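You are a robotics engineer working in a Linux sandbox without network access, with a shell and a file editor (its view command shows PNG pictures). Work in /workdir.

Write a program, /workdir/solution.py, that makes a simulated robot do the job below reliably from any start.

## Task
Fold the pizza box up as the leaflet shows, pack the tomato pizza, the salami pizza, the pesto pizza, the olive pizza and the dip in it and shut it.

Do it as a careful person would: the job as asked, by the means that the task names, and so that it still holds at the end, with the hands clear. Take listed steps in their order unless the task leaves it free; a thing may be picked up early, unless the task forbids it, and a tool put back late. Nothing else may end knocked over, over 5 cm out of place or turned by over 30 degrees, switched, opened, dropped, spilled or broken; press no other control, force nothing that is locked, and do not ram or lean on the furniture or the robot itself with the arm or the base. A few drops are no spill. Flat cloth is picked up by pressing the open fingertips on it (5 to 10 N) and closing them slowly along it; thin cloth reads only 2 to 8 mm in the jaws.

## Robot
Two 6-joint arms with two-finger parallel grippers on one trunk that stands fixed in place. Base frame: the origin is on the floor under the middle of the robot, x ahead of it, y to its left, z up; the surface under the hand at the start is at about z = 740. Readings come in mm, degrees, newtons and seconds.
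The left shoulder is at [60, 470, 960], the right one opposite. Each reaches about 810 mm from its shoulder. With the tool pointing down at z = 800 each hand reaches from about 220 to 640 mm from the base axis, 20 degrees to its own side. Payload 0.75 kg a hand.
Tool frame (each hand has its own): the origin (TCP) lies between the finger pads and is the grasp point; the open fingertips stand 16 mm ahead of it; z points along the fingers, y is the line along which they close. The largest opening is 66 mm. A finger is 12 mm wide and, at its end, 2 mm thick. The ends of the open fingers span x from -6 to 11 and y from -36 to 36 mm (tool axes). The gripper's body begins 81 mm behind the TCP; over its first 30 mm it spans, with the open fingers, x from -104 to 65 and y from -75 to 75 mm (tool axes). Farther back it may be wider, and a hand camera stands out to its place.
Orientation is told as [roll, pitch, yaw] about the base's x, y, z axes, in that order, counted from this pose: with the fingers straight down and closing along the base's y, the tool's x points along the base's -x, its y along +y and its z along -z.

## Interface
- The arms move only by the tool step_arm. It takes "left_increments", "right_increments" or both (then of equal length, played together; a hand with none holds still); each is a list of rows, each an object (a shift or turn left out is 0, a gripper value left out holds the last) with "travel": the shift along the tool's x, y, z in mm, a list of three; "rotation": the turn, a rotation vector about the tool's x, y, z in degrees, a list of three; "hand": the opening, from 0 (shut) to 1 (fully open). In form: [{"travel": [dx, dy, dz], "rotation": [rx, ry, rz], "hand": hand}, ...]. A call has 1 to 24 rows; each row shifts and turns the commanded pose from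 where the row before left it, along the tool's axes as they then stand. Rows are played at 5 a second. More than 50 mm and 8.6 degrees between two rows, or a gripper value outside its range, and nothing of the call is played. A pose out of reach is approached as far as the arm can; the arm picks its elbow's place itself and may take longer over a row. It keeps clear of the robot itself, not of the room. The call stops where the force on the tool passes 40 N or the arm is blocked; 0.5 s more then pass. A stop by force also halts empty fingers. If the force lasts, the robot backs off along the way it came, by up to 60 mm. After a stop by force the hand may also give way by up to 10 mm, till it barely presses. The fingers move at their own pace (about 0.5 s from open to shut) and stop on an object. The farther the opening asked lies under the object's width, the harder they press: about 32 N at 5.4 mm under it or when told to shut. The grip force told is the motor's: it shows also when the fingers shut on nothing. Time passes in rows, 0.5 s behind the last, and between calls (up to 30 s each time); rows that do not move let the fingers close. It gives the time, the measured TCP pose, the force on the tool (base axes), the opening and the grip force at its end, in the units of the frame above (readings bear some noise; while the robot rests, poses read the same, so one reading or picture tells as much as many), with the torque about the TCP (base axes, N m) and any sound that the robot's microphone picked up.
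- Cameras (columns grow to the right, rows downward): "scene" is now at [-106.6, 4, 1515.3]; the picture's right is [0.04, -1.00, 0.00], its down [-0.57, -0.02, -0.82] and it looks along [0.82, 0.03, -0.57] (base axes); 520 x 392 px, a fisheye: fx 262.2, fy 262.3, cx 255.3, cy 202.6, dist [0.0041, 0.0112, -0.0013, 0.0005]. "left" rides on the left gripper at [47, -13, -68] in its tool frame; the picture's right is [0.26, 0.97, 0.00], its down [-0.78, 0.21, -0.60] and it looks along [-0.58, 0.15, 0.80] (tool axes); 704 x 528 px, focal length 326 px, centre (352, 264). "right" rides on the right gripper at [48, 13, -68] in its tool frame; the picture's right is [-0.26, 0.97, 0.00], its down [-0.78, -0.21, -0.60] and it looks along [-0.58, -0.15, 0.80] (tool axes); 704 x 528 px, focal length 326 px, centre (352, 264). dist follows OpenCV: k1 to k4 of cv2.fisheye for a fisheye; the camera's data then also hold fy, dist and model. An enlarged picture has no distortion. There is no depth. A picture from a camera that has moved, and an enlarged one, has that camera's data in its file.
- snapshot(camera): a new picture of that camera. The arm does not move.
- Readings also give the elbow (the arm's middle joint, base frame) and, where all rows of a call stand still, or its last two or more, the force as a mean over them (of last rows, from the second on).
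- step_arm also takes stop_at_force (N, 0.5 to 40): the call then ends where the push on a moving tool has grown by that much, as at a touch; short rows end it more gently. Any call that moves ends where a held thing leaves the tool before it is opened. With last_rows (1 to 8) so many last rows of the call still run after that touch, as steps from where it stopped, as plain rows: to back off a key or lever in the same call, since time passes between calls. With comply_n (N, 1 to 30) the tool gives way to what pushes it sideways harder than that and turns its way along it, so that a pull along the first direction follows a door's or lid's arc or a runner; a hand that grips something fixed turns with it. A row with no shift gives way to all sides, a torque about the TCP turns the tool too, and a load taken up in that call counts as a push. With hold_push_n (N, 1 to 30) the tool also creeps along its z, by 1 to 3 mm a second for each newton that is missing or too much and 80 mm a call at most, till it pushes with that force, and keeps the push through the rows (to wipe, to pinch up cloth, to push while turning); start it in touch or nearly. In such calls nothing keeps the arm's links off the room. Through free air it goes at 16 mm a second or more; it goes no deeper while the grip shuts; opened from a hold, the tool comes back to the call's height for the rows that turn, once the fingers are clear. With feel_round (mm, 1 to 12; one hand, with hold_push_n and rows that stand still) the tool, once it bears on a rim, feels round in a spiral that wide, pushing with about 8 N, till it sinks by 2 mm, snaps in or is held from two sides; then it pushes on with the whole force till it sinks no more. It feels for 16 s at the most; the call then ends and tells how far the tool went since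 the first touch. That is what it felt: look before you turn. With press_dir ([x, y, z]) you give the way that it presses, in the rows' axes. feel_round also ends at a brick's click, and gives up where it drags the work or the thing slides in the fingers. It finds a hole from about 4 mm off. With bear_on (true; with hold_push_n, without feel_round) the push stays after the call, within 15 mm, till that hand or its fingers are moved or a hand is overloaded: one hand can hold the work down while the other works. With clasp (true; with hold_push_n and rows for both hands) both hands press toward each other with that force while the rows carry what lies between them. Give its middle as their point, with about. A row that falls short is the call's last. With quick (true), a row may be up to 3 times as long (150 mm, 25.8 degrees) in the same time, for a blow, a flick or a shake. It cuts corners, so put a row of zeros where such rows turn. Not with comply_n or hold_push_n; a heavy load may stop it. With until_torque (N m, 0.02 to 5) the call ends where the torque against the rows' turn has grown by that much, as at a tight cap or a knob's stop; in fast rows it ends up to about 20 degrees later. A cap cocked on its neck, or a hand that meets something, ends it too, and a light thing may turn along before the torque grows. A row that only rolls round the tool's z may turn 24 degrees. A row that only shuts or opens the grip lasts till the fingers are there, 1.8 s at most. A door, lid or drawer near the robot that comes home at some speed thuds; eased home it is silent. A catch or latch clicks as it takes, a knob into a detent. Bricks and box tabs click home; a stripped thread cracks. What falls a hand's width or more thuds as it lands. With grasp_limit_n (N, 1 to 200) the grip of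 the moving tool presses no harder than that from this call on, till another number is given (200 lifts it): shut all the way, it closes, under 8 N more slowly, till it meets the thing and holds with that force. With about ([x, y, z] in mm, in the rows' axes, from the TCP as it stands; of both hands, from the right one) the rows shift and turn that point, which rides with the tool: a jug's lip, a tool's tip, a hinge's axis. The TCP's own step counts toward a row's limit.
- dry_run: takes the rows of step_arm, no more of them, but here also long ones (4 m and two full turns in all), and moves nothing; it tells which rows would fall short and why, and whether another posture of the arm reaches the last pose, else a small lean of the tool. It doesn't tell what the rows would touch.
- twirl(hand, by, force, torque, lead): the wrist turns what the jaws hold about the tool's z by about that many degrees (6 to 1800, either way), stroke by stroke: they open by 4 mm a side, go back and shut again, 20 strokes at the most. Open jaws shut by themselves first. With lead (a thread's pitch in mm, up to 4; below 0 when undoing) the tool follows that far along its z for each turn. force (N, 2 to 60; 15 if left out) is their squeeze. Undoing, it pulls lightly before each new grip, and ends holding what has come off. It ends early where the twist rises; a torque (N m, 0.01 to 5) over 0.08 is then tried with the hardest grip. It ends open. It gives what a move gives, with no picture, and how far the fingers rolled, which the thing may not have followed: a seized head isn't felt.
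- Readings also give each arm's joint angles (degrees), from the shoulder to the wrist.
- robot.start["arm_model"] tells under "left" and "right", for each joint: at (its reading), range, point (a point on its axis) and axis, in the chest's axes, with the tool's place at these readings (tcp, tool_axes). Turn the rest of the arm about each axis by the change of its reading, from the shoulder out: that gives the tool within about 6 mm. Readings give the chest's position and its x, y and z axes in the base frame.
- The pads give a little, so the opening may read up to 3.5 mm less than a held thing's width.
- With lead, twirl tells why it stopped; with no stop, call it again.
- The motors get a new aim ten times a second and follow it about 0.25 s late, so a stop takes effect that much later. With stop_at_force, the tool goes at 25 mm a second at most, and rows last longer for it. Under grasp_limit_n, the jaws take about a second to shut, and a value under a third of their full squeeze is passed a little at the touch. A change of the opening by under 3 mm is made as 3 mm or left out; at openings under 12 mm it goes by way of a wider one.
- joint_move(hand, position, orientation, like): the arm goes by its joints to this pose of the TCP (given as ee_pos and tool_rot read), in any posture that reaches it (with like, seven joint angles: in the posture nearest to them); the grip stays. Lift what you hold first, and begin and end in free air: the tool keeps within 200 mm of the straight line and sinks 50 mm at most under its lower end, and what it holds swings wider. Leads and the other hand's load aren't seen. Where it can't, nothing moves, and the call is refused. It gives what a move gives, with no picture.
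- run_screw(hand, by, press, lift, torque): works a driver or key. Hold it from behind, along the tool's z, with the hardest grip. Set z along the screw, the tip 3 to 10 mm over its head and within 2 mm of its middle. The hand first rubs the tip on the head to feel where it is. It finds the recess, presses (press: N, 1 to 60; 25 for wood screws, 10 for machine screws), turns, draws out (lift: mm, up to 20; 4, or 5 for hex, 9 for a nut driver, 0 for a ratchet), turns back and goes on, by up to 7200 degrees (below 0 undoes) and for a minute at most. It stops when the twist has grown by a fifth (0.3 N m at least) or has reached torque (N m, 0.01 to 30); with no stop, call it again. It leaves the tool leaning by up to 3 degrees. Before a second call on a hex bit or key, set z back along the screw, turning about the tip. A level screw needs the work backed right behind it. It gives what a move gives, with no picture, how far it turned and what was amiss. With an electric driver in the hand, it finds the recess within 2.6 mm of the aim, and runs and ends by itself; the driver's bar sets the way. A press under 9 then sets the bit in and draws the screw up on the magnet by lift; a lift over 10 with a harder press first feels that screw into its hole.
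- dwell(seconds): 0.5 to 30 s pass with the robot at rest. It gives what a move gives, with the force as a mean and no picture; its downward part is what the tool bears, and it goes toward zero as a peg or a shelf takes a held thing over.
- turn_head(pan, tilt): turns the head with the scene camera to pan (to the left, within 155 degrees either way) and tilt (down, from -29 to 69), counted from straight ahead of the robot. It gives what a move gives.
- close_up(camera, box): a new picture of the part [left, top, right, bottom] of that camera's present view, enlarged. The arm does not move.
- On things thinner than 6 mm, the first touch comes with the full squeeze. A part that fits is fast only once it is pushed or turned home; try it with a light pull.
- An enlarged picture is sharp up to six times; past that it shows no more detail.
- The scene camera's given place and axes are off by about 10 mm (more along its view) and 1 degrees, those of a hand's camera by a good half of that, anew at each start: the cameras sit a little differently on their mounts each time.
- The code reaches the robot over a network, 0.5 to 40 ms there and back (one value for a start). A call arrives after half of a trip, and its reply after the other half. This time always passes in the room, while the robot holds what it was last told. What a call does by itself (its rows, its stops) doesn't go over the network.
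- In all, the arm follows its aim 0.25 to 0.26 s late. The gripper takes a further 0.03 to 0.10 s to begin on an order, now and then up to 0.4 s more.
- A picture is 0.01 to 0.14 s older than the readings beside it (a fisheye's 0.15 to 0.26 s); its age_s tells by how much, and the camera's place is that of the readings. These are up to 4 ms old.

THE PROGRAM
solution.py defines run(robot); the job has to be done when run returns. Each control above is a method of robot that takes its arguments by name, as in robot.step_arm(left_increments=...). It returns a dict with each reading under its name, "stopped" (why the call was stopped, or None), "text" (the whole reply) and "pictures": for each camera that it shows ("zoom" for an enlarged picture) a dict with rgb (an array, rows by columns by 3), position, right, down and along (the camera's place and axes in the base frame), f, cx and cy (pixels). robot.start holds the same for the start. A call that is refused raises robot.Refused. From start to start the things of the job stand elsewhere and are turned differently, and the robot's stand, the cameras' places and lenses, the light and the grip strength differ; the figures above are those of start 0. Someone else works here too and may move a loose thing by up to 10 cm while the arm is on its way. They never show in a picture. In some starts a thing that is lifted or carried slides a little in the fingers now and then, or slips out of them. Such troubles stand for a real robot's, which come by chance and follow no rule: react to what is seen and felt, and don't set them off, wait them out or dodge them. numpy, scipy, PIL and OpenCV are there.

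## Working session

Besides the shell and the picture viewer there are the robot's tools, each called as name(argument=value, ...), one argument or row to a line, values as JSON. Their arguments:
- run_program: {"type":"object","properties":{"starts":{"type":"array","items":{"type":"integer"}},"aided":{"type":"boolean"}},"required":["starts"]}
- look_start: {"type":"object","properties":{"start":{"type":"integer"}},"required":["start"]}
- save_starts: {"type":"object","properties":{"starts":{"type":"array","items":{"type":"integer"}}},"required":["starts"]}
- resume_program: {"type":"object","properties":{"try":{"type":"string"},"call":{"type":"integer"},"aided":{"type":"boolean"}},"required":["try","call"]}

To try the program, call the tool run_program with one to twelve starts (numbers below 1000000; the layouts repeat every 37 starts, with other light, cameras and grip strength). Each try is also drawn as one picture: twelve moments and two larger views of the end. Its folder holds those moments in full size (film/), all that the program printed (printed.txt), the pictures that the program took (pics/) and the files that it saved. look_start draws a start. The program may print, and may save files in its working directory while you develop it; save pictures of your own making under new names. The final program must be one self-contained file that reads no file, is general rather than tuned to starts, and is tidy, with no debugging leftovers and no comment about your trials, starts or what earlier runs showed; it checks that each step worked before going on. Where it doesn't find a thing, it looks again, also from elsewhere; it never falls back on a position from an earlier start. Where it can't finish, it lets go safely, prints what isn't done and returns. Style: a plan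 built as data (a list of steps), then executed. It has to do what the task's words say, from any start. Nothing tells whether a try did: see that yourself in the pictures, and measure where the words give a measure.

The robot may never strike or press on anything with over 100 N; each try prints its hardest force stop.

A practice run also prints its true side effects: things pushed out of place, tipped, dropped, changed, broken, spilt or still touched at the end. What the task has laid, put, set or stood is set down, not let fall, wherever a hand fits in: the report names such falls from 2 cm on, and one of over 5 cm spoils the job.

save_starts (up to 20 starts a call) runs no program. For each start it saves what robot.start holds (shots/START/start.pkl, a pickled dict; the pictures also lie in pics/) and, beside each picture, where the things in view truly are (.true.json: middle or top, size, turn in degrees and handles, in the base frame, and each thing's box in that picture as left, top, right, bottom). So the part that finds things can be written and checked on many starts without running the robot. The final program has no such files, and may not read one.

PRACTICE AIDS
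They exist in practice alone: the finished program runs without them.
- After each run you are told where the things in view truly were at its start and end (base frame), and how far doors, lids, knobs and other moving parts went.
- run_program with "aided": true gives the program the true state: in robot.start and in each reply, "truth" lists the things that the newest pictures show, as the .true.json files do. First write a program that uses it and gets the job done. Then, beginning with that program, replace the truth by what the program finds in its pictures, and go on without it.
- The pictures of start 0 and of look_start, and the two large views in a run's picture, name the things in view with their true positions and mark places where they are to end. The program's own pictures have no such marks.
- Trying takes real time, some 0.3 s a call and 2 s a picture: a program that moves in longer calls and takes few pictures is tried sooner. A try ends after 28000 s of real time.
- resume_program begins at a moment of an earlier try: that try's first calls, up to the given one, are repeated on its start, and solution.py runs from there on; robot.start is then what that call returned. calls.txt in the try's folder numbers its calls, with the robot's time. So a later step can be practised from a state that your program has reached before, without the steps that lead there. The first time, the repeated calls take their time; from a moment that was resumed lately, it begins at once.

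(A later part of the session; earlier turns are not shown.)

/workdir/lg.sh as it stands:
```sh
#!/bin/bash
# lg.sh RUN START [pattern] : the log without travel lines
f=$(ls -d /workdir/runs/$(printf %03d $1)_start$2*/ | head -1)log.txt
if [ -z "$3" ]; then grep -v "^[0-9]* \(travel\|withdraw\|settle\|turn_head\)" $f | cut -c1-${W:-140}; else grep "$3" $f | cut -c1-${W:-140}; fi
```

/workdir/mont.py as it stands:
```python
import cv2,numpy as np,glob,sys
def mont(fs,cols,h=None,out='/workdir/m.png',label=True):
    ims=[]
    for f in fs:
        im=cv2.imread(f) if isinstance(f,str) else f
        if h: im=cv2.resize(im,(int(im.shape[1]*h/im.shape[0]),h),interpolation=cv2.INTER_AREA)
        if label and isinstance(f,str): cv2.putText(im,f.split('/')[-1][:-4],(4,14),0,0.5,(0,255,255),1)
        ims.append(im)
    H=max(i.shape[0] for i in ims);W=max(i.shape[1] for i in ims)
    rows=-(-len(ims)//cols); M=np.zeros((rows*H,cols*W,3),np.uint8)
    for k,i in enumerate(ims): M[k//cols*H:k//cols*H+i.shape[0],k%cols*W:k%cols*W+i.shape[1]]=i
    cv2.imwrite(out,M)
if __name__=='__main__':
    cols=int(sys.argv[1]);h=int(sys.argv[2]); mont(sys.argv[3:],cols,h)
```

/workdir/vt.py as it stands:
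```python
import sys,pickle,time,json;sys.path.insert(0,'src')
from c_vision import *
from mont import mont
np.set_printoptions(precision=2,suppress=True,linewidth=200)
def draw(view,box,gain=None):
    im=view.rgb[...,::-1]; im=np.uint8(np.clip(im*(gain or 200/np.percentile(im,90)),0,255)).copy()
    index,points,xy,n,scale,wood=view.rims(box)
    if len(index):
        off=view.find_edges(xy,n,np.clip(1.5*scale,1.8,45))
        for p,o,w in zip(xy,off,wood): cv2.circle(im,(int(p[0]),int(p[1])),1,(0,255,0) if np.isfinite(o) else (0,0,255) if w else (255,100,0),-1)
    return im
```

```bash
cd /workdir; cat src/f_lid.py src/g_packing.py
```

```text
from e_folding import *


# ---------------------------------------------------------------------------- the lid

ON_FLOOR = (0, -10), 22


def lid_point(wall, slope, s, d=-1.5):
    """(v, z) of the point s along the lid and d inside it, with the back wall and the lid at these angles to the table."""
    return [91.5, 1.5] + 50 * ray(wall) + s * ray(slope) + d * ray(slope + 90)


def flap_point(wall, slope, flap, r, d=-1.5):
    return lid_point(wall, slope, 173.3, 0) + r * ray(slope + flap) + d * ray(slope + flap + 90)


def in_profile(cell, point, lean, y=0.0):
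    """The pose in the box's middle plane that leans toward the lid's end and has the fingertip at y on this (v, z)."""
    return cell.box.frame @ tool_at(rx(-lean) @ DOWN, [0, *point], TIP + [0, y, 0])


def under_flap(cell, wall, load=1.0, d=-1.5, r=26):
    """The left hand with a fingertip under the flap; under load the lid and the flap give a little."""
    point = flap_point(wall, wall + 10 * load, cell.box.angles['flap'] + 10 * load, r, d)
    return in_profile(cell, point, np.interp(wall, [20, 90], [50, 12]), 20)


def lid_needs(cell):
    return [('left', [under_flap(cell, wall) for wall in (0, 20, 45, 70, 90)], 40)]


def raise_lid(cell):
    """A fingertip goes under the lifted flap and carries it up, and the lid and the back wall with it."""
    at, now = partial(under_flap, cell), cell.box.angles['back wall']
    pin(cell, 'right', *ON_FLOOR)
    cell.travel('left', up(at(now, 0, -6, 60), 40), 40)
    cell.move('left', [up(at(now, 0, -6, 52), -8)], within=1.5)
    cell.move('left', [at(now, 0, -6)], mm=8)
    for part in np.array_split(span(now, 90, 4), 3):
        cell.play({'left': [Row(at(wall, min((wall - now) / 12, 1))) for wall in part]})
    cell.wait(4)
    cell.play({'left': [Row(at(wall, (wall - 30) / 60)) for wall in span(90, 30, 5)]})
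    cell.move('left', [at(30, 0) @ shift(0, 15, -45)])
    cell.box = cell.box.folded({'back wall': 45})
    unpin(cell, 'right')


def wing_poses(cell, side):
    """The left hand's poses as it holds a wing by its faces from the lid's free end."""
    name, su = side + ' wing', 1 if side == 'far' else -1

    def at(grip, angle):
        return cell.box.folded({name: angle}).panels()[name] @ grip

    grips = [tool_at(axes([-su * sind(25), -cosd(25), 0], face * EZ), [su * 106, 284, 1.5]) for face in (-1, 1)]
    return easiest(cell, 'left', [partial(at, grip) for grip in grips], span(cell.box.angles[name], 118, 30))


def wing_pinch(cell, side, skew, face, angle):
    """The pose that has one finger on the outside of the lid and one on the outside of the wing."""
    su, half = 1 if side == 'far' else -1, (180 - angle) / 2
    inward = np.array([-su * cosd(half), 0, sind(half)])
    R = axes(sind(skew) * inward - cosd(skew) * EY, face * np.array([su * sind(half), 0, cosd(half)]))
    point = [su * 82.1, 276, 1.5] + inward * (29 * cosd(half) - 1.5 * sind(half))
    return cell.box.panels()['lid'] @ tool_at(R, point, TIP + 5 * np.sign(R[:, 0] @ inward) * EX)


def pinch_poses(cell, side):
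    options = [partial(wing_pinch, cell, side, skew, face) for skew in (28, 22) for face in (-1, 1)]
    return easiest(cell, 'left', options, span(65, 170, 30))


def wing_needs(side, cell):
    now = cell.box.angles[side + ' wing']
    ways = [(pinch_poses(cell, side), max(now, 65), 170)] + [(wing_poses(cell, side), now, 118)] * int(now < 55)
    return [('left', [back(at(start), 50), *map(at, span(start, top, 45))], 30) for at, start, top in ways]


def pinch_wing(cell, side, top, rest):
    """Pinches a standing wing against the lid to `top`, and lets it back to where it will rest."""
    def width(angle):
        return 58 * sind((180 - angle) / 2) + 3 * cosd((180 - angle) / 2)

    at, now = pinch_poses(cell, side), cell.box.angles[side + ' wing']
    if not np.allclose(cell.arms['left'].goal, back(at(now), 50)):
        cell.travel('left', back(at(now), 50), width(now) + 12)
    cell.move('left', [at(now)], within=1.5)
    cell.play({'left': [Row(at(now), width(now) + 5)] + [Row(at(a), width(a)) for a in span(now, top, 6)]}, squeeze=200)
    cell.wait(6)
    cell.play({'left': [Row(at(a), width(a)) for a in span(top, rest, 7)[1:]] + [Row(at(rest), width(rest) + 12)] * 2})
    cell.move('left', [back(at(rest), 50)])
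    cell.box, cell.felt = cell.box.folded({side + ' wing': rest}), [side + ' wing']


def fold_wing(side, cell):
    """A flat wing is turned up by its faces, and then pinched: once to stand it upright and once to set its angle."""
    name = side + ' wing'
    pin(cell, 'right', *ON_FLOOR)
    if cell.box.angles[name] < 55:
        bend(cell, 'left', wing_poses(cell, side), name, 118, 28)
    if cell.box.angles[name] < 78:
        pinch_wing(cell, side, 160, 84)
    top = overbend(cell, name, 167, 91, 184)
    pinch_wing(cell, side, top, 92)
    cell.notes[name] = top
    unpin(cell, 'right')


def flap_poses(cell):
    def at(grip, angle):
        return cell.box.folded({'flap': angle}).panels()['flap'] @ grip

    grips = [tool_at(axes(-EY, face * EZ), [0, 334, 1.5]) for face in (-1, 1)]
    return easiest(cell, 'left', [partial(at, grip) for grip in grips], span(cell.box.angles['flap'], 84, 30))


def flap_needs(cell):
    return [('left', list(map(flap_poses(cell), span(cell.box.angles['flap'], 84, 30))), 24)]


def fold_flap(cell):
    pin(cell, 'right', *ON_FLOOR)
    bend(cell, 'left', flap_poses(cell), 'flap', 84, 28)
    unpin(cell, 'right')
from f_lid import *


# ---------------------------------------------------------------------------- finding the food

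LYING = (0.01, 0.01, 20, 20, 20, 0.01)
OVERLOOKS = [('right', 290, -70, 960), ('left', 450, 190, 1000), ('right', 450, -190, 960), ('left', 300, 330, 1020)]


def in_box(cell, frame):
    return abs(apply(inv(cell.box.frame), frame[:3, 3])[:2]).max() < 88


def resting(cell, frame):
    """The frame set level on what is under it."""
    (x, y), (edge, slope, right_end, left_end) = frame[:2, 3], cell.board
    on_board = right_end < y < left_end and 0 < x - edge - slope * y < 90
    return pose(rz(yaw_of(frame)), [x, y, TABLE + 3 if in_box(cell, frame) else BOARD if on_board else TABLE])


def spot(cell, name, view, frame, reach, loose=LYING):
    """Where the view shows this food within reach of the frame, or None."""
    food = FOOD[name]
    for within in (reach, 14):
        frame = food.search(view, resting(cell, frame)[:3, 3], within)
    frame, likeness = food.fit(view, frame, loose)
    return frame if likeness > 0.68 else None


def food_views(cell):
    """Views of the box, of the board and, from the hands, of what the head can't see: each with its middle and reach."""
    edge, slope, right_end, left_end = cell.board
    y = (right_end + left_end) / 2
    box, board = (cell.box.frame, [100, 100], 100), (shift(edge + slope * y, y, BOARD), [120, 330], 330)
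    for frame, half, reach in ([box] if cell.notes.get('packing') else []) + [board]:
        yield cell.head_view(apply(frame, level_grid(half, 20)).reshape(-1, 3)), frame, reach
    yield cell.table_view(), shift(420, 0, TABLE), 400
    for hand, x, y, z in OVERLOOKS:
        cell.travel(hand, pose(DOWN, [x, y, z]))
        view = cell.hand_view(hand)
        cell.withdraw(hand)
        yield view, shift(x + 50, y, TABLE), 250


def find_food(cell):
    """Looks for the food that has been handled or lies in the box, till all of it is found."""
    cell.food = {name: frame for name, frame in cell.food.items() if not in_box(cell, frame)}
    views = food_views(cell)
    while len(cell.food) < len(FOOD) and (sight := next(views, None)):
        found = {name: spot(cell, name, *sight) for name in FOOD if name not in cell.food}
        cell.food.update({name: frame for name, frame in found.items() if frame is not None})


# ---------------------------------------------------------------------------- packing

SLOTS = [(u, v) for v in (51, -43) for u in (46, -46)]
MIDDLE = np.array([0, 4, 3])
GENTLE = 4  # a grip that leaves no dent


def packed(cell, name):
    """It lies in the box, clear of where the wings and the flap will come, and a pizza leaves room for the dip."""
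    if name not in cell.food:
        return False
    food, frame = FOOD[name], inv(cell.box.frame) @ cell.food[name]
    u, v, _ = apply(frame, [[*(food.half * corner), 0] for corner in product((1, -1), repeat=2)]).T
    return abs(u).max() < 78.5 and -81 < v.min() < v.max() < 89 and (food.round or food.distance(frame, MIDDLE[None])[0] > 18)


def free_slots(cell, name, hand):
    """Where in the box this food may go, nearest to the hand first: a free corner, or for the dip the widest gap."""
    def gaps(points):
        return np.min([np.full(len(points), 99)] + [FOOD[other].distance(inv(cell.box.frame) @ frame, points)
                                                   for other, frame in cell.food.items() if other != name], axis=0)

    if FOOD[name].round:
        points = MIDDLE + level_grid((12, 12), 0.5).reshape(-1, 3)
        return [points[np.argmax(gaps(points) - 0.1 * norm(points - MIDDLE, axis=1))][:2]]
    return [slot for slot in SLOTS[::-SIDE[hand]] if gaps(np.array([[*slot, 3]]))[0] > 18]


# How a hand holds food: which way its camera faces, how far it leans along the food's x, the point (x, z) of the food
# that is between the pads, and how far it is skewed and tipped to the side when it closes.
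Grip = namedtuple('Grip', 'hand face lean x z skew tip', defaults=(0, 0))


def holding(food, grip):
    """The tool's pose in the food's frame."""
    R = rz(grip.skew) @ rx(grip.tip) @ ry(grip.lean) @ axes(-EZ, grip.face * EY)
    return tool_at(R, [grip.x, 0, grip.z], TIP - (9 if food.round else 4.5) * EZ)


def taking(food, frame, grip):
    """The poses from which the hand looks at the food, comes down and grips."""
    T = frame @ holding(food, grip)
    return [up(back(T, 70), 35), up(T, 30), T]


def slot_frame(cell, slot, hand):
    return cell.box.frame @ pose(rz(-90 * SIDE[hand]), [*slot, 3])


def most_lean(slot, hand):
    """How far a hand may lean in the box without meeting the wall at its own end."""
    return 8 if slot[1] * SIDE[hand] < -25 else 22


def inward(cell, food, slot):
    """The ways across and along the box that lead from a pizza's slot toward the middle."""
    return (cell.box.frame[:3, :2] * -np.sign(slot) * (not food.round)).T


def laying(cell, food, slot, grip):
    """The poses that lower the food to a slot.

    The hand leans less than it may have to at the board, and the food rights itself as it lands. A pizza is also tipped
    toward the middle, so that the outer finger clears the side wall.
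    """
    frame, (across, along) = slot_frame(cell, slot, grip.hand), inward(cell, food, slot)
    tipped = about(frame[:3, 3] + food.half[1] * across, np.cross(EZ, across), 10)
    T = tipped @ frame @ holding(food, grip._replace(lean=min(grip.lean, most_lean(slot, grip.hand)), skew=0, tip=0))
    return [shift(*(d * (across + along) + dz * EZ)) @ T for d, dz in ((8, 75), (5, 26), (0, 15), (0, 0))]


def facing(frame, hand, turns):
    """The food's frame turned by one of these angles, in the order in which its x points best at the hand's shoulder."""
    frames = [frame @ pose(rz(turn), ZERO) for turn in turns]
    return sorted(frames, key=lambda frame: -frame[:3, 0] @ (shoulder(hand) - frame[:3, 3]))


def spare(cell, hand, poses, width, allowance=0):
    """The least that the arm's range and the hand's surroundings leave to spare in these poses."""
    reach = margin(hand, [cell.arms[hand].as_read(T) for T in poses])
    return reach if reach < 0 else min(reach, min(cell.clearance(hand, T, width) for T in poses) + allowance)


def plan_grip(cell, name, frame, hands):
    """The food's frame, the grip and the slot: the squarest and most upright way that leaves room enough, or else the most."""
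    food, options, inside = FOOD[name], [], in_box(cell, frame)
    tweaks = [(0, 0, 0), (6, 0, 0), (0, 0, 4), (6, 0, 4), *product((6, 14), (10, 15), (4, 7))]
    if food.round or inside:
        tweaks = [(0, 0, tip) for tip in ((0,) if food.round else (0, 9, -9))]
    for hand, face, lean in product(hands, (1, -1), (8, 15, 22, 28, 34, 39, 45)):
        if inside and lean > most_lean(apply(inv(cell.box.frame), frame[:3, 3]), hand):
            continue
        grip, slots = Grip(hand, face, lean, 0, 24 if food.round else 10.5), free_slots(cell, name, hand)
        if inside:
            slots = sorted(slots, key=lambda slot: norm(slot_frame(cell, slot, hand)[:2, 3] - frame[:2, 3]))[:1]
        rooms = [(min(spare(cell, hand, laying(cell, food, slot, grip), 49, 8), 3), slot) for slot in slots]
        room, slot = max(rooms, key=lambda option: option[0], default=(-99, None))
        for turned in facing(frame, hand, range(0, 360, 30))[:6] if food.round else facing(frame, hand, (0, 180))[:1]:
            s = np.sign(apply(inv(turned), shoulder(hand))[1])
            options += [(abs(lean - 13) + x + 3 * skew + 2 * abs(tip), room, turned, grip._replace(x=x, skew=s * skew, tip=-s * tip), slot)
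                        for x, skew, tip in tweaks if skew or lean < 45]
    best, plan = -8, None
    for _, room, turned, grip, slot in sorted(options, key=lambda option: option[0]):
        if room > best + 0.5:
            poses = taking(food, turned, grip)
            room = min(room, spare(cell, grip.hand, poses + [up(poses[-1], 60)], OPEN, 1 + abs(grip.tip) / 4))
        if room > best + 0.5:
            best, plan = room, (turned, grip, slot)
    if plan is None:
        raise Trouble(f'no hand can take the {name}')
    return plan


def close_in(cell, name):
    """Brings an open hand round the food, going by a last look from that hand."""
    food, frame = FOOD[name], cell.food.pop(name, None)
    for _ in range(3):
        if frame is None:
            break
        turned, grip, slot = plan_grip(cell, name, frame, SIDE)
        cell.withdraw(OTHER[grip.hand])
        cell.travel(grip.hand, taking(food, turned, grip)[0], OPEN, squeeze=200)
        before, frame = frame, spot(cell, name, cell.hand_view(grip.hand), frame, 120, (2, 2, 20, 20, 20, 4))
        if frame is not None and norm(frame[:3, 3] - before[:3, 3]) < 20:
            yaw = yaw_of(turned) if food.round else yaw_of(facing(frame, grip.hand, (0, 180))[0])
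            turned, grip, slot = plan_grip(cell, name, pose(rz(yaw), frame[:3, 3]), [grip.hand])
            poses = taking(food, turned, grip)
            cell.travel(grip.hand, poses[0])
            cell.move(grip.hand, poses[1:], mm=15, within=1.5)
            return turned, grip, slot
    raise Trouble(f'the {name} is not where it was')


def as_held(cell, food, grip):
    """The grip as the hand's camera shows it, for the food may have slid in the fingers."""
    arm = cell.arms[grip.hand]
    view, frame = cell.hand_view(grip.hand), arm.tool() @ inv(holding(food, grip))
    fits = [food.fit(view, frame @ shift(x, 0, 0), (2, 10, 2, 10, 1, 4)) for x in (0, -8, 8)]
    frame, likeness = max(fits, key=lambda fit: fit[1])
    x, _, z = apply(inv(frame) @ arm.tool() @ inv(holding(food, grip)), [grip.x, 0, grip.z])
    return grip._replace(x=x, z=max(z, grip.z - 2)) if likeness > 0.75 else grip


def holds_food(arm):
    return 33 < arm.width < 58


def let_go(cell, hand, room=ZERO):
    """Opens the fingers a little, mostly toward the side that has room, and lifts them out."""
    arm = cell.arms[hand]
    T, arm.load = shift(*(2.5 * room)) @ arm.goal, None
    cell.play({hand: [Row(T, min(arm.width + 11, OPEN), ZERO)] * 3}, squeeze=200)
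    cell.move(hand, [up(T, 16), up(back(T, 50), 30)], mm=15)


def shove(cell, hand, frame, goal):
    """Slides the food in the fingers from its frame to the goal."""
    T = inv(frame) @ cell.arms[hand].goal
    shares = np.linspace(0, 1, steps_between(frame, goal, 3, 3) + 1)
    cell.play({hand: [Row(between(frame, goal, t) @ T) for t in shares]}, GENTLE, carrying=True)


def carry(cell, name, grip, slot):
    """Lifts the food in the fingers and lowers it into its slot. If the way there fails, it is put back."""
    food, hand, careful = FOOD[name], grip.hand, dict(squeeze=GENTLE, carrying=True)
    arm = cell.arms[hand]
    home, arm.load = arm.goal, inv(holding(food, grip))
    try:
        cell.move(hand, [up(home, 4), up(home, 12), up(home, 50)], mm=15, **careful)
        cell.travel(hand, laying(cell, food, slot, grip)[0], **careful)
        poses = laying(cell, food, slot, as_held(cell, food, grip))
        if not holds_food(arm):
            raise Trouble(f'the {name} has slipped out of the fingers')
        cell.move(hand, poses[:-1], mm=15, within=1.2, **careful)
        cell.move(hand, poses[-1:], mm=4, **careful)
    except Trouble:
        cell.play({hand: [Row(arm.goal, 0)] * 8}, GENTLE)
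        if holds_food(arm):
            cell.travel(hand, up(home, 40), squeeze=GENTLE)
            cell.move(hand, [home], mm=8, squeeze=GENTLE)
            let_go(cell, hand)
        raise
    finally:
        arm.load = None


def pack(names, cell):
    """Takes the first of these that is not yet packed a stage farther.

    A pizza too far off for a square grip is first turned toward the arm, and one that lies near its slot is slid there.
    """
    name = next(name for name in names if not packed(cell, name))
    food, cell.notes['packing'] = FOOD[name], True
    frame, grip, slot = close_in(cell, name)
    hand, goal = grip.hand, slot_frame(cell, slot, grip.hand)
    for rows in (1, 4):
        cell.play({hand: [Row(cell.arms[hand].goal, 0)] * rows}, GENTLE)
    if not holds_food(cell.arms[hand]):
        raise Trouble(f'the {name} is not in the fingers')
    if grip.skew:
        x, y, _ = apply(inv(frame), shoulder(hand))
        shove(cell, hand, frame, frame @ pose(rz(np.clip(atand(y, x), -35, 35)), 8 * unit([x, y, 0])))
        return let_go(cell, hand)
    if steps_between(frame, goal, 25, 25) == 1 and not food.round:
        shove(cell, hand, frame, up(goal, frame[2, 3] - goal[2, 3]))
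    else:
        carry(cell, name, grip._replace(tip=0), slot)
    let_go(cell, hand, inward(cell, food, slot)[0])
```

```bash
cd /workdir; ls runs/062_start0 runs/064_start0 dev; grep -n "def go" -A70 runs/064_start0/solution.py | tail -90
```

```text
dev:
__pycache__
bot.py
cal.py
cal_start0.pkl
footer.py
geom.py
kin.py
ops.py
ops_old.py
survey.pkl
survey_run.py
vis0.py

runs/062_start0:
calls.txt
ck_614.pkl
ck_628.pkl
ck_643.pkl
ck_656.pkl
ck_673.pkl
ck_689.pkl
ck_696.pkl
ck_705.pkl
film
film.png
pics
printed.txt
solution.py

runs/064_start0:
calls.txt
ck_697.pkl
ck_704.pkl
film
film.png
pics
printed.txt
solution.py
4:def go(robot):
5-    b=Bot.load(robot,(62,689)); h='right'; B=boxT(b); R=B[:3,:3]
6-    T=lambda z:plane(B,(-89,53+z),-45)
7-    L=lambda gam,d=-1:plane(B,lidpt(90,gam,45,d),np.interp(gam,[155,180],[38,19]),-27)
8-    S=lambda p:plane(B,p,-32,1.5)
9-    F=lambda gam,th,dv=0:S(flappt(90,gam,th,41.5)+[2+dv,-14])
10-    tip=lambda h,y:P3(inv(B)@b.arm[h].true(),[2.5,y,16.5])[1:]
11-    free(b,h,[T(6),plane(B,(-125,65),-40),F(155,45,-12)],tol=1.5); st(b,'start',h)
12-    for t0,t1 in ((45,75),(75,100)):
13-        ths=span(t0,t1,5); f=lambda th:min((th-45)/10,3)
14-        b.play({h:[(F(155,th),None,R@[0,f(th),0]) for th in ths],'left':[(L(155),None,R@[0,-f(th),0]) for th in ths]}); st(b,'flap',h); print(tip(h,1.5),tip('left',27))
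15-    p0=flappt(90,155,100,41.5)+[2,-14]
16-    b.play({h:[(S(p0+(np.array([-77,57])-p0)*t),None) for t in (.33,.66,1)],'left':[(L(155+5*t),None) for t in (.33,.66,1)]}); st(b,'down',h,'left'); print(tip(h,1.5),tip('left',27))
17-    for g in (164,168,171):
18-        b.play({'left':[(L(g-2),None,R@[0,-3,-5]),(L(g),None,R@[0,-3,-10])]}); st(b,'down',h,'left')
19-    look(b)
20-    P=lambda z:plane(B,(-62,53+z),-20)
21-    free(b,h,[S((-95,60)),plane(B,(-100,110),-30),P(45)]); st(b,'off',h)
22-    b.play({h:[(P(z),None,[0,0,-3]) for z in span(45,0,5)]+[(P(0),None,[0,0,-15])]}); st(b,'press',h); wait(b,5)
23-    free(b,'left',b.arm['left'].goal@shift(0,0,-80)); st(b,'leftoff',h)
24-    unpin(b,h); st(b,'free',h); wait(b,20); look(b); print(b.angles())
25-def run(robot):
26-    try: go(robot)
27-    except Stop: pass
```

```bash
cd /workdir; grep -n "def go" -A60 runs/062_start0/solution.py | tail -75; grep -n "def swing" -A30 dev/ops.py; cat mock.py
```

```text
4:def go(robot):
5-    b=Bot.load(robot,(59,611)); h='right'; B=boxT(b); ready(b,'left',B)
6-    for where,ys,key,top in (((180,-82.1,235),-1,'left lid wing',162),((0,82.1,235),1,'right lid wing',158)):
7-        f=Fold(b,'left',crease(look(b),*where),41.7,ys,key=key); f.stroke(25,pressing(25,41.7,86,top),6); ready(b,'left',B)
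8-    B=look(b); print(b.angles())
9-    drag(b,B,T_of(Rz(0),[335,-20,740]),{'right':(0,-30),'left':(0,220)}); ready(b,'left',B); ready(b,h,B); B=look(b)
10-    pin(b,h,B,(0,-10),lean(h,22))
11-    lift_lid(b,B,45); unpin(b,h); ready(b,h,B); B=look(b); print(b.angles()); s0=35
12-    T=lambda z:plane(B,(-89,53+z),-45)
13-    travel(b,h,T(50),0); free(b,h,T(5),tol=1); b.play({h:[(T(1),None,Z),(T(0),None,[0,0,-12])]}); st(b,'pin',h)
14-    swing(b,B,s0,[(s0,160,75,-12),(s0+5,160,75,-1.5),(60,130,68,-1.5),(88,100,58,-1.5),(112,45,51,-1.5),(128,45,51,-1),(140,45,51,-1),(155,45,38,-1)])
15-    look(b)
16-    F=lambda gam,th,r,d=-1.5:plane(B,flappt(90,gam,th,r,d),-45)
17-    free(b,h,[T(6),plane(B,(-125,75),-45),plane(B,(-125,140),-45),F(155,45,22,-8)],tol=1.5)
18-    for k in ([(155,th,22) for th in span(45,75,6)],[(155,th,22) for th in span(81,104,6)],[(g,104,22) for g in span(155,170,3)[1:]]):
19-        b.play({h:[(F(*x),None,B[:3,:3]@[0,4,0]) for x in k]}); st(b,'flap',h)
20-    look(b)
21-    P=lambda z:plane(B,(-62,53+z),-20)
22-    free(b,h,[F(170,104,22,-15),plane(B,(-100,110),-35),P(45)]); st(b,'off',h)
23-    b.play({h:[(P(z),None,[0,0,-3]) for z in span(45,0,5)]+[(P(0),None,[0,0,-15])]}); st(b,'press',h); wait(b,5)
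24-    free(b,'left',b.arm['left'].goal@shift(0,0,-80)); st(b,'leftoff',h)
25-    unpin(b,h); st(b,'free',h); wait(b,20); ready(b,h,B); look(b); print(b.angles())
26-def run(robot):
27-    try: go(robot)
28-    except Stop: pass
195:def swing(b,B,s0,keys,w=54):
196-    h='left'
197-    def pose(gam,s,lam,d): return plane(B,lidpt(min(gam,90),gam,s,d),lam,-w/2)
198-    if s0 is not None: travel(b,h,pose(*keys[0])@shift(0,0,-50),w); free(b,h,pose(*keys[0]),tol=1.5)
199-    for k0,k1 in zip(keys,keys[1:]):
200-        k0,k1=np.array(k0,float),np.array(k1,float); n=int(max(abs(k1-k0)/[4,8,6,4]))+1
201-        b.play({h:[(pose(*(k0+(k1-k0)*(i+1)/n)),None,Z) for i in range(n)]}); st(b,f'swing{k1}',h)
202-def lift_lid(b,B,th,top=90,w=40):
203-    h='left'
204-    def T(be,k=1,d=-1.5): return plane(B,flappt(be,be+10*k,th+7*k,24,d),np.interp(be,[0,20,90],[50,50,12]),w/2)
205-    travel(b,h,T(0,0,-6)@shift(0,0,-45),w); free(b,h,T(0,0,-6),tol=1.5)
206-    for part in np.array_split(span(0,top,4),3):
207-        b.play({h:[(T(x,min(x/12,1)),None,Z) for x in part]}); st(b,'lift',h)
208-    wait(b,4)
209-    b.play({h:[(T(x,(x-30)/(top-30)),None,Z) for x in span(top,30,5)]}); st(b,'lid',h)
210-    free(b,h,T(30,0)@shift(0,15,-45)); st(b,'lid',h)
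211-
212-def lid_frame(B,bw,lid): return B@about([0,91.5,1.5],[1,0,0],bw)@about([0,141.5,1.5],[1,0,0],lid)
213-def wing_grip(Lf,su,th,f,al=25,r=24,v=284):
214-    return Lf@about([su*82.1,0,1.5],[0,-su,0],th)@at(frame([-su*sind(al),-cosd(al),0],y=[0,0,f]),[su*(82.1+r),v,1.5])
215-def wing_pinch(Lf,su,th,f,al=28,rho=29,v=276):
216-    hf=(180-th)/2; bis=np.array([-su*cosd(hf),0,sind(hf)]); m=np.array([su*sind(hf),0,cosd(hf)])
217-    R=frame(sind(al)*bis-[0,cosd(al),0],y=f*m)
218-    return Lf@at(R,[su*82.1,v,1.5]+bis*(rho*cosd(hf)-1.5*sind(hf)),(2.5+5*np.sign(R[:,0]@bis),0,16.5)),2*rho*sind(hf)+3*cosd(hf)
219-def now(b,k): return b.truth[k]['now']
220-def lift_lid(b,B,th,top=90,w=40):
221-    h='left'
222-    def T(be,k=1,d=-1.5,r=26): return plane(B,flappt(be,be+10*k,th+10*k,r,d),np.interp(be,[0,20,90],[50,50,12]),w/2)
223-    travel(b,h,up(T(0,0,-6,60),40),w); free(b,h,up(T(0,0,-6,52),-8),tol=1.5); free(b,h,T(0,0,-6),step=8)
224-    for part in np.array_split(span(0,top,4),3):
225-        b.play({h:[(T(x,min(x/12,1)),None,Z) for x in part]}); st(b,'lift',h)
import sys,pickle,glob,json,time; sys.path.insert(0,'/workdir/src')
from z_plan import *
np.set_printoptions(precision=1,suppress=True,linewidth=220)
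def load(path):
    first,_,d,state,arms,box=pickle.load(open(path,'rb')); c=object.__new__(Cell); c.__dict__.update(state); c.arms={}
    for h in arms: c.arms[h]=object.__new__(Arm); c.arms[h].__dict__.update({'load':None,**arms[h]})
    c.box=Box(box['frame'],box['angles']); return c
def layout(s):
    T={}
    for c in ('scene','left','right'):
        for t in json.load(open(f'/workdir/shots/{s}/pics/000_{c}.true.json'))['things']: T[t['name']]=t
    names=[n for n in ('tomato pizza','salami pizza','pesto pizza','olive pizza','dip') if n in T]
    f=np.array([T[n]['centre'][:2] for n in names]); p=np.polyfit(f[:,1],f[:,0],1)
    return (p[1]-32,p[0],f[:,1].min()-37,f[:,1].max()+42),T
from PIL import Image
from vt import draw
from mont import mont
def picture(path):
    j=json.load(open(path[:-4]+'.json')); j['rgb']=np.array(Image.open(path).convert('RGB')); return j
def view_of(c,path):
    p=picture(path); kind=path[:-4].split('_')[-1]
    return View(p,stated_camera(p)@c.head_mount) if kind=='zoom' else View(p,c.arms[kind].tool()@c.arms[kind].mount)
def at_call(run,start,n):
    """the cell at checkpoint n and the three views of the look before it"""
    d=glob.glob(f'/workdir/runs/{run:03d}_start{start}')[0]; c=load(f'{d}/ck_{n}.pkl')
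    calls=[l.split() for l in open(d+'/calls.txt')]; k=-1; files=sorted(glob.glob(d+'/pics/*.png'),key=lambda f:int(f.split('/')[-1].split('_')[0]))
    shots=[int(x[0]) for x in calls if x[0].isdigit() and x[-1] in('snapshot','close_up')]
    own=[f for f in files if not f.split('/')[-1].startswith('000')]
    i=max(j for j,m in enumerate(shots) if m<=n)
    if len(own)!=len(shots): i+=len(own)-len(shots)
    return c,[view_of(c,f) for f in own[i-2:i+1]]
def show(V,box,h=520):
    for i,v in enumerate(V): cv2.imwrite(f'/tmp/v{i}.png',draw(v,box))
    import os; os.system(f'python3 /workdir/mont.py {len(V)} {h} '+' '.join(f'/tmp/v{i}.png' for i in range(len(V))))
```

```bash
cd /workdir; cat runs/064_start0/printed.txt | head -40; tail -30 runs/062_start0/printed.txt; cat t25.py t28.py fd.py; W=150 ./lg.sh 96 2 | tail -32
```

```text
690 start r:e[-0.8 -0.2  0.1] F[-0.9 -0.4 -2.5] w0.0 g24.1 lid=61 bw=90 flap=43 rlw=97 box[340.0, -28.0, 741.0]0 t0
691 flap r:e[1.2 1.9 1.5] F[-2.7 -3.9  2.2] w0.0 g24.8 lid=57 bw=90 flap=71 rlw=97 box[340.0, -32.0, 741.0]0 t0
[-89.5  81.4] [88.1 44.7]
692 flap r:e[1.4 1.4 0.9] F[-2.9 -4.9  1.6] w0.0 g24.6 lid=56 bw=90 flap=98 rlw=97 box[340.0, -32.0, 741.0]0 t0
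[-74.4  71.9] [87.9 45.8]
693 down r:e[1.2 1.6 1.1] F[ 1.3 -0.6  1.6] w0.0 g24.4 l:e[ 5.3 -5.5  8.1] F[-1.3  4.4  4. ] w54.1 g0.3 lid=61 bw=90 flap=101 rlw=97 box[340.0, -32.0, 741.0]0 t0
[-75.4  58.1] [88.5 45.2]
694 down r:e[ 0.6  0.  -1.7] F[ 0.5 -3.5 -1.5] w0.0 g24.1 l:e[ 4.6 -3.4  5.7] F[-1.9  3.9 15.9] w54.9 g2.8 lid=71 bw=87 flap=104 rlw=97 box[340.0, -32.0, 741.0]0 t0
695 down r:e[ 0.6 -0.2 -2.1] F[ 0.4 -1.7 -1.1] w0.0 g24.2 l:e[ 4.4 -3.   5.9] F[ 1.9  3.5 13.5] w54.9 g2.1 lid=76 bw=86 flap=107 rlw=97 box[340.0, -32.0, 741.0]0 t0
696 down r:e[ 0.4 -0.4 -2.6] F[-0.2 -3.5 -2.6] w0.0 g24.4 l:e[ 3.2 -2.6  1.8] F[-1.   5.5 13.9] w54.6 g2.4 lid=83 bw=87 flap=110 rlw=97 box[339.0, -29.0, 741.0]0 t0
698 off r:e[ 1.2 -2.1 -0.4] F[-3.5 -3.4 -0.2] w0.0 g24.6 lid=94 bw=88 flap=85 rlw=96 box[336.0, -29.0, 741.0]0 t0
699 press r:e[-1.4 -2.9 -5.7] F[ 4.3  4.8 18.5] w0.0 g24.6 lid=94 bw=88 flap=85 rlw=96 box[336.0, -29.0, 741.0]0 t0
701 leftoff r:e[-1.4 -3.5 -5.8] F[ 3.9  1.9 21.9] w0.0 g24.0 lid=94 llw=94 bw=88 flap=86 rlw=96 box[336.0, -29.0, 741.0]1 t0
702 free r:e[ 0.8 -0.3 -1. ] F[-0.3 -1.  -2.1] w0.0 g24.3 lid=94 bw=88 flap=85 rlw=96 box[335.0, -30.0, 742.0]0 t0
lid=94 bw=88 flap=85 rlw=96 box[335.0, -30.0, 742.0]0 t0
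622 run 3,20 5,22 4,22 6,21 1,20 [0. 0. 0.]
623 top A [-22.8  -0.6   4.6] F [ 2.3 -2.6 22.4] w 7.2 g 14.7 llw=160 flap=45 rlw=92 box[386.0, -56.0, 742.0]-1 t0
637 run 7,11 2,14 -3,23 -6,24 -4,23 [ 0.   0.  -0.3]
638 top A [-25.8   1.4   4.4] F [-4.2 -1.  22.4] w 7.9 g 0.0 llw=94 flap=45 rlw=162 box[391.0, -57.0, 742.0]-1 t0
llw=94 flap=45 rlw=97 box[395.0, -56.0, 741.0]-1 t0
664 lift l:e[ 0.   3.5 -0. ] F[-0.6  0.7 -2.5] w40.0 g0.5 lid=14 bw=23 flap=48 rlw=97 box[341.0, -24.0, 741.0]0 t0
665 lift l:e[2.9 3.4 1.1] F[-1.9  3.6 -0.2] w40.0 g0.4 lid=14 bw=54 flap=53 rlw=97 box[341.0, -24.0, 741.0]0 t0
666 lift l:e[4.5 3.8 2.7] F[-1.6  5.  -0.6] w40.0 g0.1 lid=13 bw=86 flap=54 rlw=97 box[341.0, -24.0, 741.0]0 t0
668 lid l:e[-0.6  1.4  0.4] F[0.5 0.3 0.8] w40.0 g0.0 bw=36 flap=45 rlw=97 box[341.0, -24.0, 741.0]0 t0
669 lid l:e[-0.4  1.9  0.3] F[-1.  -0.4 -2.7] w40.0 g0.0 bw=35 flap=43 rlw=97 box[341.0, -24.0, 741.0]0 t0
llw=94 flap=43 rlw=97 box[340.0, -25.0, 741.0]0 t0
679 pin r:e[-0.2 -0.6  0.7] F[ 2.9  0.5 16.4] w0.0 g24.1 llw=94 flap=43 rlw=97 box[340.0, -25.0, 742.0]0 t0
682 swing[ 40.  160.   75.   -1.5] l:e[-0.1 -0.9  0.1] F[ 1.5  0.8 -3. ] w54.0 g0.0 llw=94 flap=43 rlw=97 box[340.0, -25.0, 742.0]0 t0
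683 swing[ 60.  130.   68.   -1.5] l:e[ 0.7 -0.5  1. ] F[-0.6 -0.2 -1.8] w54.0 g0.0 lid=2 llw=94 flap=43 rlw=97 box[340.0, -25.0, 742.0]0 t0
684 swing[ 88.  100.   58.   -1.5] l:e[1.  0.1 0.2] F[-2.   2.7  0.6] w54.0 g0.0 lid=5 llw=94 bw=85 flap=43 rlw=97 box[340.0, -25.0, 742.0]0 t0
685 swing[112.   45.   51.   -1.5] l:e[4.3 0.1 0.7] F[-1.6  5.3  3.9] w54.0 g0.1 lid=22 llw=94 bw=90 rlw=97 box[340.0, -25.0, 742.0]0 t0
686 swing[128.  45.  51.  -1.] l:e[4.  0.3 0.6] F[-3.1  5.   1.9] w54.0 g0.0 lid=38 llw=94 bw=90 rlw=97 box[340.0, -25.0, 742.0]0 t0
687 swing[140.  45.  51.  -1.] l:e[4.5 0.8 0.7] F[-4.2  8.5  4.3] w54.5 g1.6 lid=49 llw=94 bw=90 flap=43 rlw=97 box[340.0, -25.0, 741.0]0 t0
688 swing[155.  45.  38.  -1.] l:e[ 5.  -0.2  1.9] F[-0.2  3.1 -1. ] w53.8 g0.1 lid=64 llw=94 bw=90 flap=43 rlw=97 box[340.0, -25.0, 742.0]0 t0
693 flap r:e[0.1 2.9 3.3] F[-2.4 -4.8  2.6] w0.0 g24.5 lid=63 llw=94 flap=87 rlw=97 box[341.0, -28.0, 741.0]0 t0
694 flap r:e[0.3 3.2 2.7] F[-2.4 -5.3  1.3] w0.0 g24.5 lid=63 llw=94 flap=112 rlw=97 box[341.0, -28.0, 741.0]0 t0
695 flap r:e[-0.5  5.6  4.4] F[ 1.  -0.5  1.7] w0.0 g24.0 lid=60 llw=94 flap=77 rlw=97 box[341.0, -29.0, 741.0]0 t0
697 off r:e[ 1.8 -4.6 -1.6] F[-3.3 -4.4  0.2] w0.0 g24.4 lid=52 llw=94 flap=115 rlw=97 box[343.0, -32.0, 741.0]0 t0
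698 press r:e[ -5.2 -12.5 -20.6] F[ 3.2 -2.5  7.4] w0.0 g24.4 lid=70 llw=94 flap=118 rlw=97 box[341.0, -33.0, 741.0]-1 t0
700 leftoff r:e[ -5.7 -12.2 -20.9] F[ 4.8 -1.2  8.8] w0.0 g24.3 lid=70 llw=94 flap=118 rlw=97 box[341.0, -33.0, 741.0]-1 t0
701 free r:e[1.7 0.8 0.3] F[ 0.1 -0.3 -1.3] w0.0 g24.1 lid=44 llw=94 flap=68 rlw=97 box[340.0, -27.0, 741.0]-1 t0
lid=44 llw=94 bw=57 flap=68 rlw=97 box[340.0, -27.0, 741.0]-1 t0
from fd import *
for s in (0,1,4,7,9,12,14,18):
    V,board,T,B=food(s); e,sl,r,l=board; y=(r+l)/2; t0=time.time()
    assert np.allclose(find_board(V[0]),board)
    for k in (0,1):
        out=[]
        for n,f in FOOD.items():
            F=f.search(V[k],[e+sl*y+40,y,BOARD],260); F,sc=f.fit(V[k],F,(.01,.01,20,20,20,.01))
            out.append(f"{n[:3]} {sc:.2f} {F[:2,3]-T[n]['centre'][:2]} {(yaw_of(F)-T[n]['yaw']+180)%360-180:.0f}")
        print(s,k,' | '.join(out),f'{time.time()-t0:.0f}s')
    # false matches: blank out the true item
    out=[]
    for n,f in FOOD.items():
        v=object.__new__(View); v.__dict__.update(V[1].__dict__); v.rgb=v.rgb.copy(); xy=v.project(np.array(T[n]['centre'],float))[0].astype(int)
        cv2.circle(v.rgb,tuple(map(int,xy)),42,(50,35,30),-1)
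        F=f.search(v,[e+sl*y+40,y,BOARD],260); F,sc=f.fit(v,F,(.01,.01,20,20,20,.01)); out.append(f'{n[:3]} {sc:.2f} {F[:2,3]}')
    print('   false',' | '.join(out))
from mock import *
c=load('runs/095_start2/ck_862.pkl'); fs=sorted(glob.glob('runs/095_start2/pics/*.png'),key=lambda f:int(f.split('/')[-1].split('_')[0]))[-7:]
for f,o in zip(fs,[None]*3+OVERLOOKS):
    if o: continue
    v=view_of(c,f); out=[]
    for n,food in FOOD.items():
        F=food.search(v,[*c.box.frame[:2,3],743],100); F,sc=food.fit(v,F,LYING); out.append(f'{n[:3]} {sc:.2f} {apply(inv(c.box.frame),F[:3,3])[:2]}')
    F,sc=FOOD['olive pizza'].fit(v,pose(rz(-85),[304,-86,743]),LYING)
    print(' | '.join(out),'| true',round(sc,2))
import os; os.system('python3 mont.py 3 480 '+' '.join(fs[:1]+fs[3:]))
from mock import *
def food(s):
    V,board,T,B=pickle.load(open(f'/workdir/runs/091_start{s}/food.pkl','rb')); out=[]
    for d in V: v=object.__new__(View); v.__dict__.update(d); out.append(v)
    return out,board,T,B
NAMES=('tomato pizza','salami pizza','pesto pizza','olive pizza','dip')
813 recover r:e[-0.   0.9 10.4] F[ 1.  2. -2.] w60.2 g0.0 bw=37 box338,-30,741,4,0 tom378,23,752,-84,0 sal291,17,752,-85,0 pes389,-72,752,-85,0 oli527
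821 LOOK [340.5 -29.6 740. ] 4.5 d[2.5 0.4] 0.5 m618/13 rms0.36 wt=88.2(82) iw=103.0(97)
823 ==== RESULT 801 pack the olive pizza  t37
823 ==== ATTEMPT pack the olive pizza fw=90 wt=82 iw=97 bw=35 lid=-1 flap=47 fs=89 ffe=90 fbe=88 fwg=102 ns=89 nfe=90 nbe=88 nwg=97 box338,-30,741,4,0
823 PLAN olive pizza [ 529.6 -108.   750. ] [527.0, -111.0, 759.0] -136 right -1 34 6 10.5 -0.0 0 (-46, -43)
825 PLAN olive pizza [ 529.9 -107.5  750.6] [527.0, -111.0, 759.0] -136 right -1 34 6 10.5 -0.0 0 (-46, -43)
827 close_in r:e[-0.  -1.7 -0.5] F[-2. -2.  0.] w66.1 g0.0  
829 pack r:e[ 0.7 -0.2  0. ] F[-0. -1.  0.] w48.4 g6.5 oli527,-110,759,-135,0 
830 pack r:e[ 0.4 -0.   0.1] F[ 0.  0. -0.] w45.1 g2.3 oli527,-110,760,-136,0 
831 carry r:e[0.9 0.3 0.7] F[ 0.  0. -1.] w45.1 g2.7 oli527,-110,810,-136,0 
833 HELD 6 10.5
834 carry r:e[ 0.8 -0.1 -0. ] F[1. 0. 1.] w45.1 g2.4 oli299,-80,770,-80,28 
835 carry r:e[-0.6  0.  -0.4] F[ 0. -1.  3.] w45.4 g2.3 oli297,-79,756,-85,9 
836 let_go r:e[-0.1  0.9 -0.8] F[-2. -3.  2.] w56.3 g0.0 oli298,-79,752,-85,0 
837 let_go r:e[-0.6  0.9  1.1] F[-1.  0. -2.] w56.3 g0.0 oli298,-79,752,-84,0 
842 LOOK [340.5 -29.6 740. ] 4.5 d[2.5 0.4] 0.5 m646/15 rms0.37 wt=88.3(82) iw=103.1(97)
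843 ==== RESULT 823 pack the olive pizza ok t69
843 ==== ATTEMPT pack the dip fw=90 wt=82 iw=97 bw=35 lid=-1 flap=47 fs=89 ffe=90 fbe=88 fwg=102 ns=89 nfe=90 nbe=88 nwg=97 box338,-30,741,4,0
843 PLAN dip [ 527.7 -196.6  750. ] [528.0, -200.0, 763.0] -121 right 1 15 0 24 -0.0 0.0 [-0.2  2.2]
846 PLAN dip [ 530.7 -199.1  750.3] [528.0, -200.0, 763.0] -121 right 1 15 0 24 -0.0 0.0 [-0.2  2.2]
848 close_in r:e[-0.6 -0.1 -0.6] F[1. 0. 2.] w66.1 g0.0  
849 pack r:e[-1.8  0.4 -2.3] F[-2. -1.  3.] w44.5 g3.8 dip527,-200,763,-91,0 
850 pack r:e[-1.7  0.4 -2.3] F[-2. -0.  4.] w44.5 g4.5  
851 carry r:e[-1.   1.2  0. ] F[-0.  0. -2.] w44.5 g4.2 dip528,-199,816,-91,0 
853 HELD -0.1 23.6
854 carry r:e[-0.  -0.   0.1] F[0. 0. 1.] w44.5 g4.6 dip338,-28,773,-55,0 
855 carry r:e[-0.3 -1.  -1.8] F[-1. -2.  3.] w44.5 g4.3 dip338,-29,757,-56,0 
856 let_go r:e[-0.7 -1.2 -1.9] F[0. 1. 0.] w55.4 g0.2 dip338,-29,756,-56,0 
857 let_go r:e[-1.3  0.9  0.6] F[ 1.  2. -1.] w55.4 g0.0  
863 LOOK [340.5 -29.7 740. ] 4.5 d[2.5 0.3] 0.5 m653/15 rms0.39 wt=88.4(82) iw=103.2(97)
864 ==== RESULT 843 pack the dip ok t104
864 END fw=90 wt=82 iw=97 bw=35 lid=-1 flap=47 fs=89 ffe=90 fbe=88 fwg=102 ns=89 nfe=90 nbe=88 nwg=97 box338,-30,741,4,0
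```

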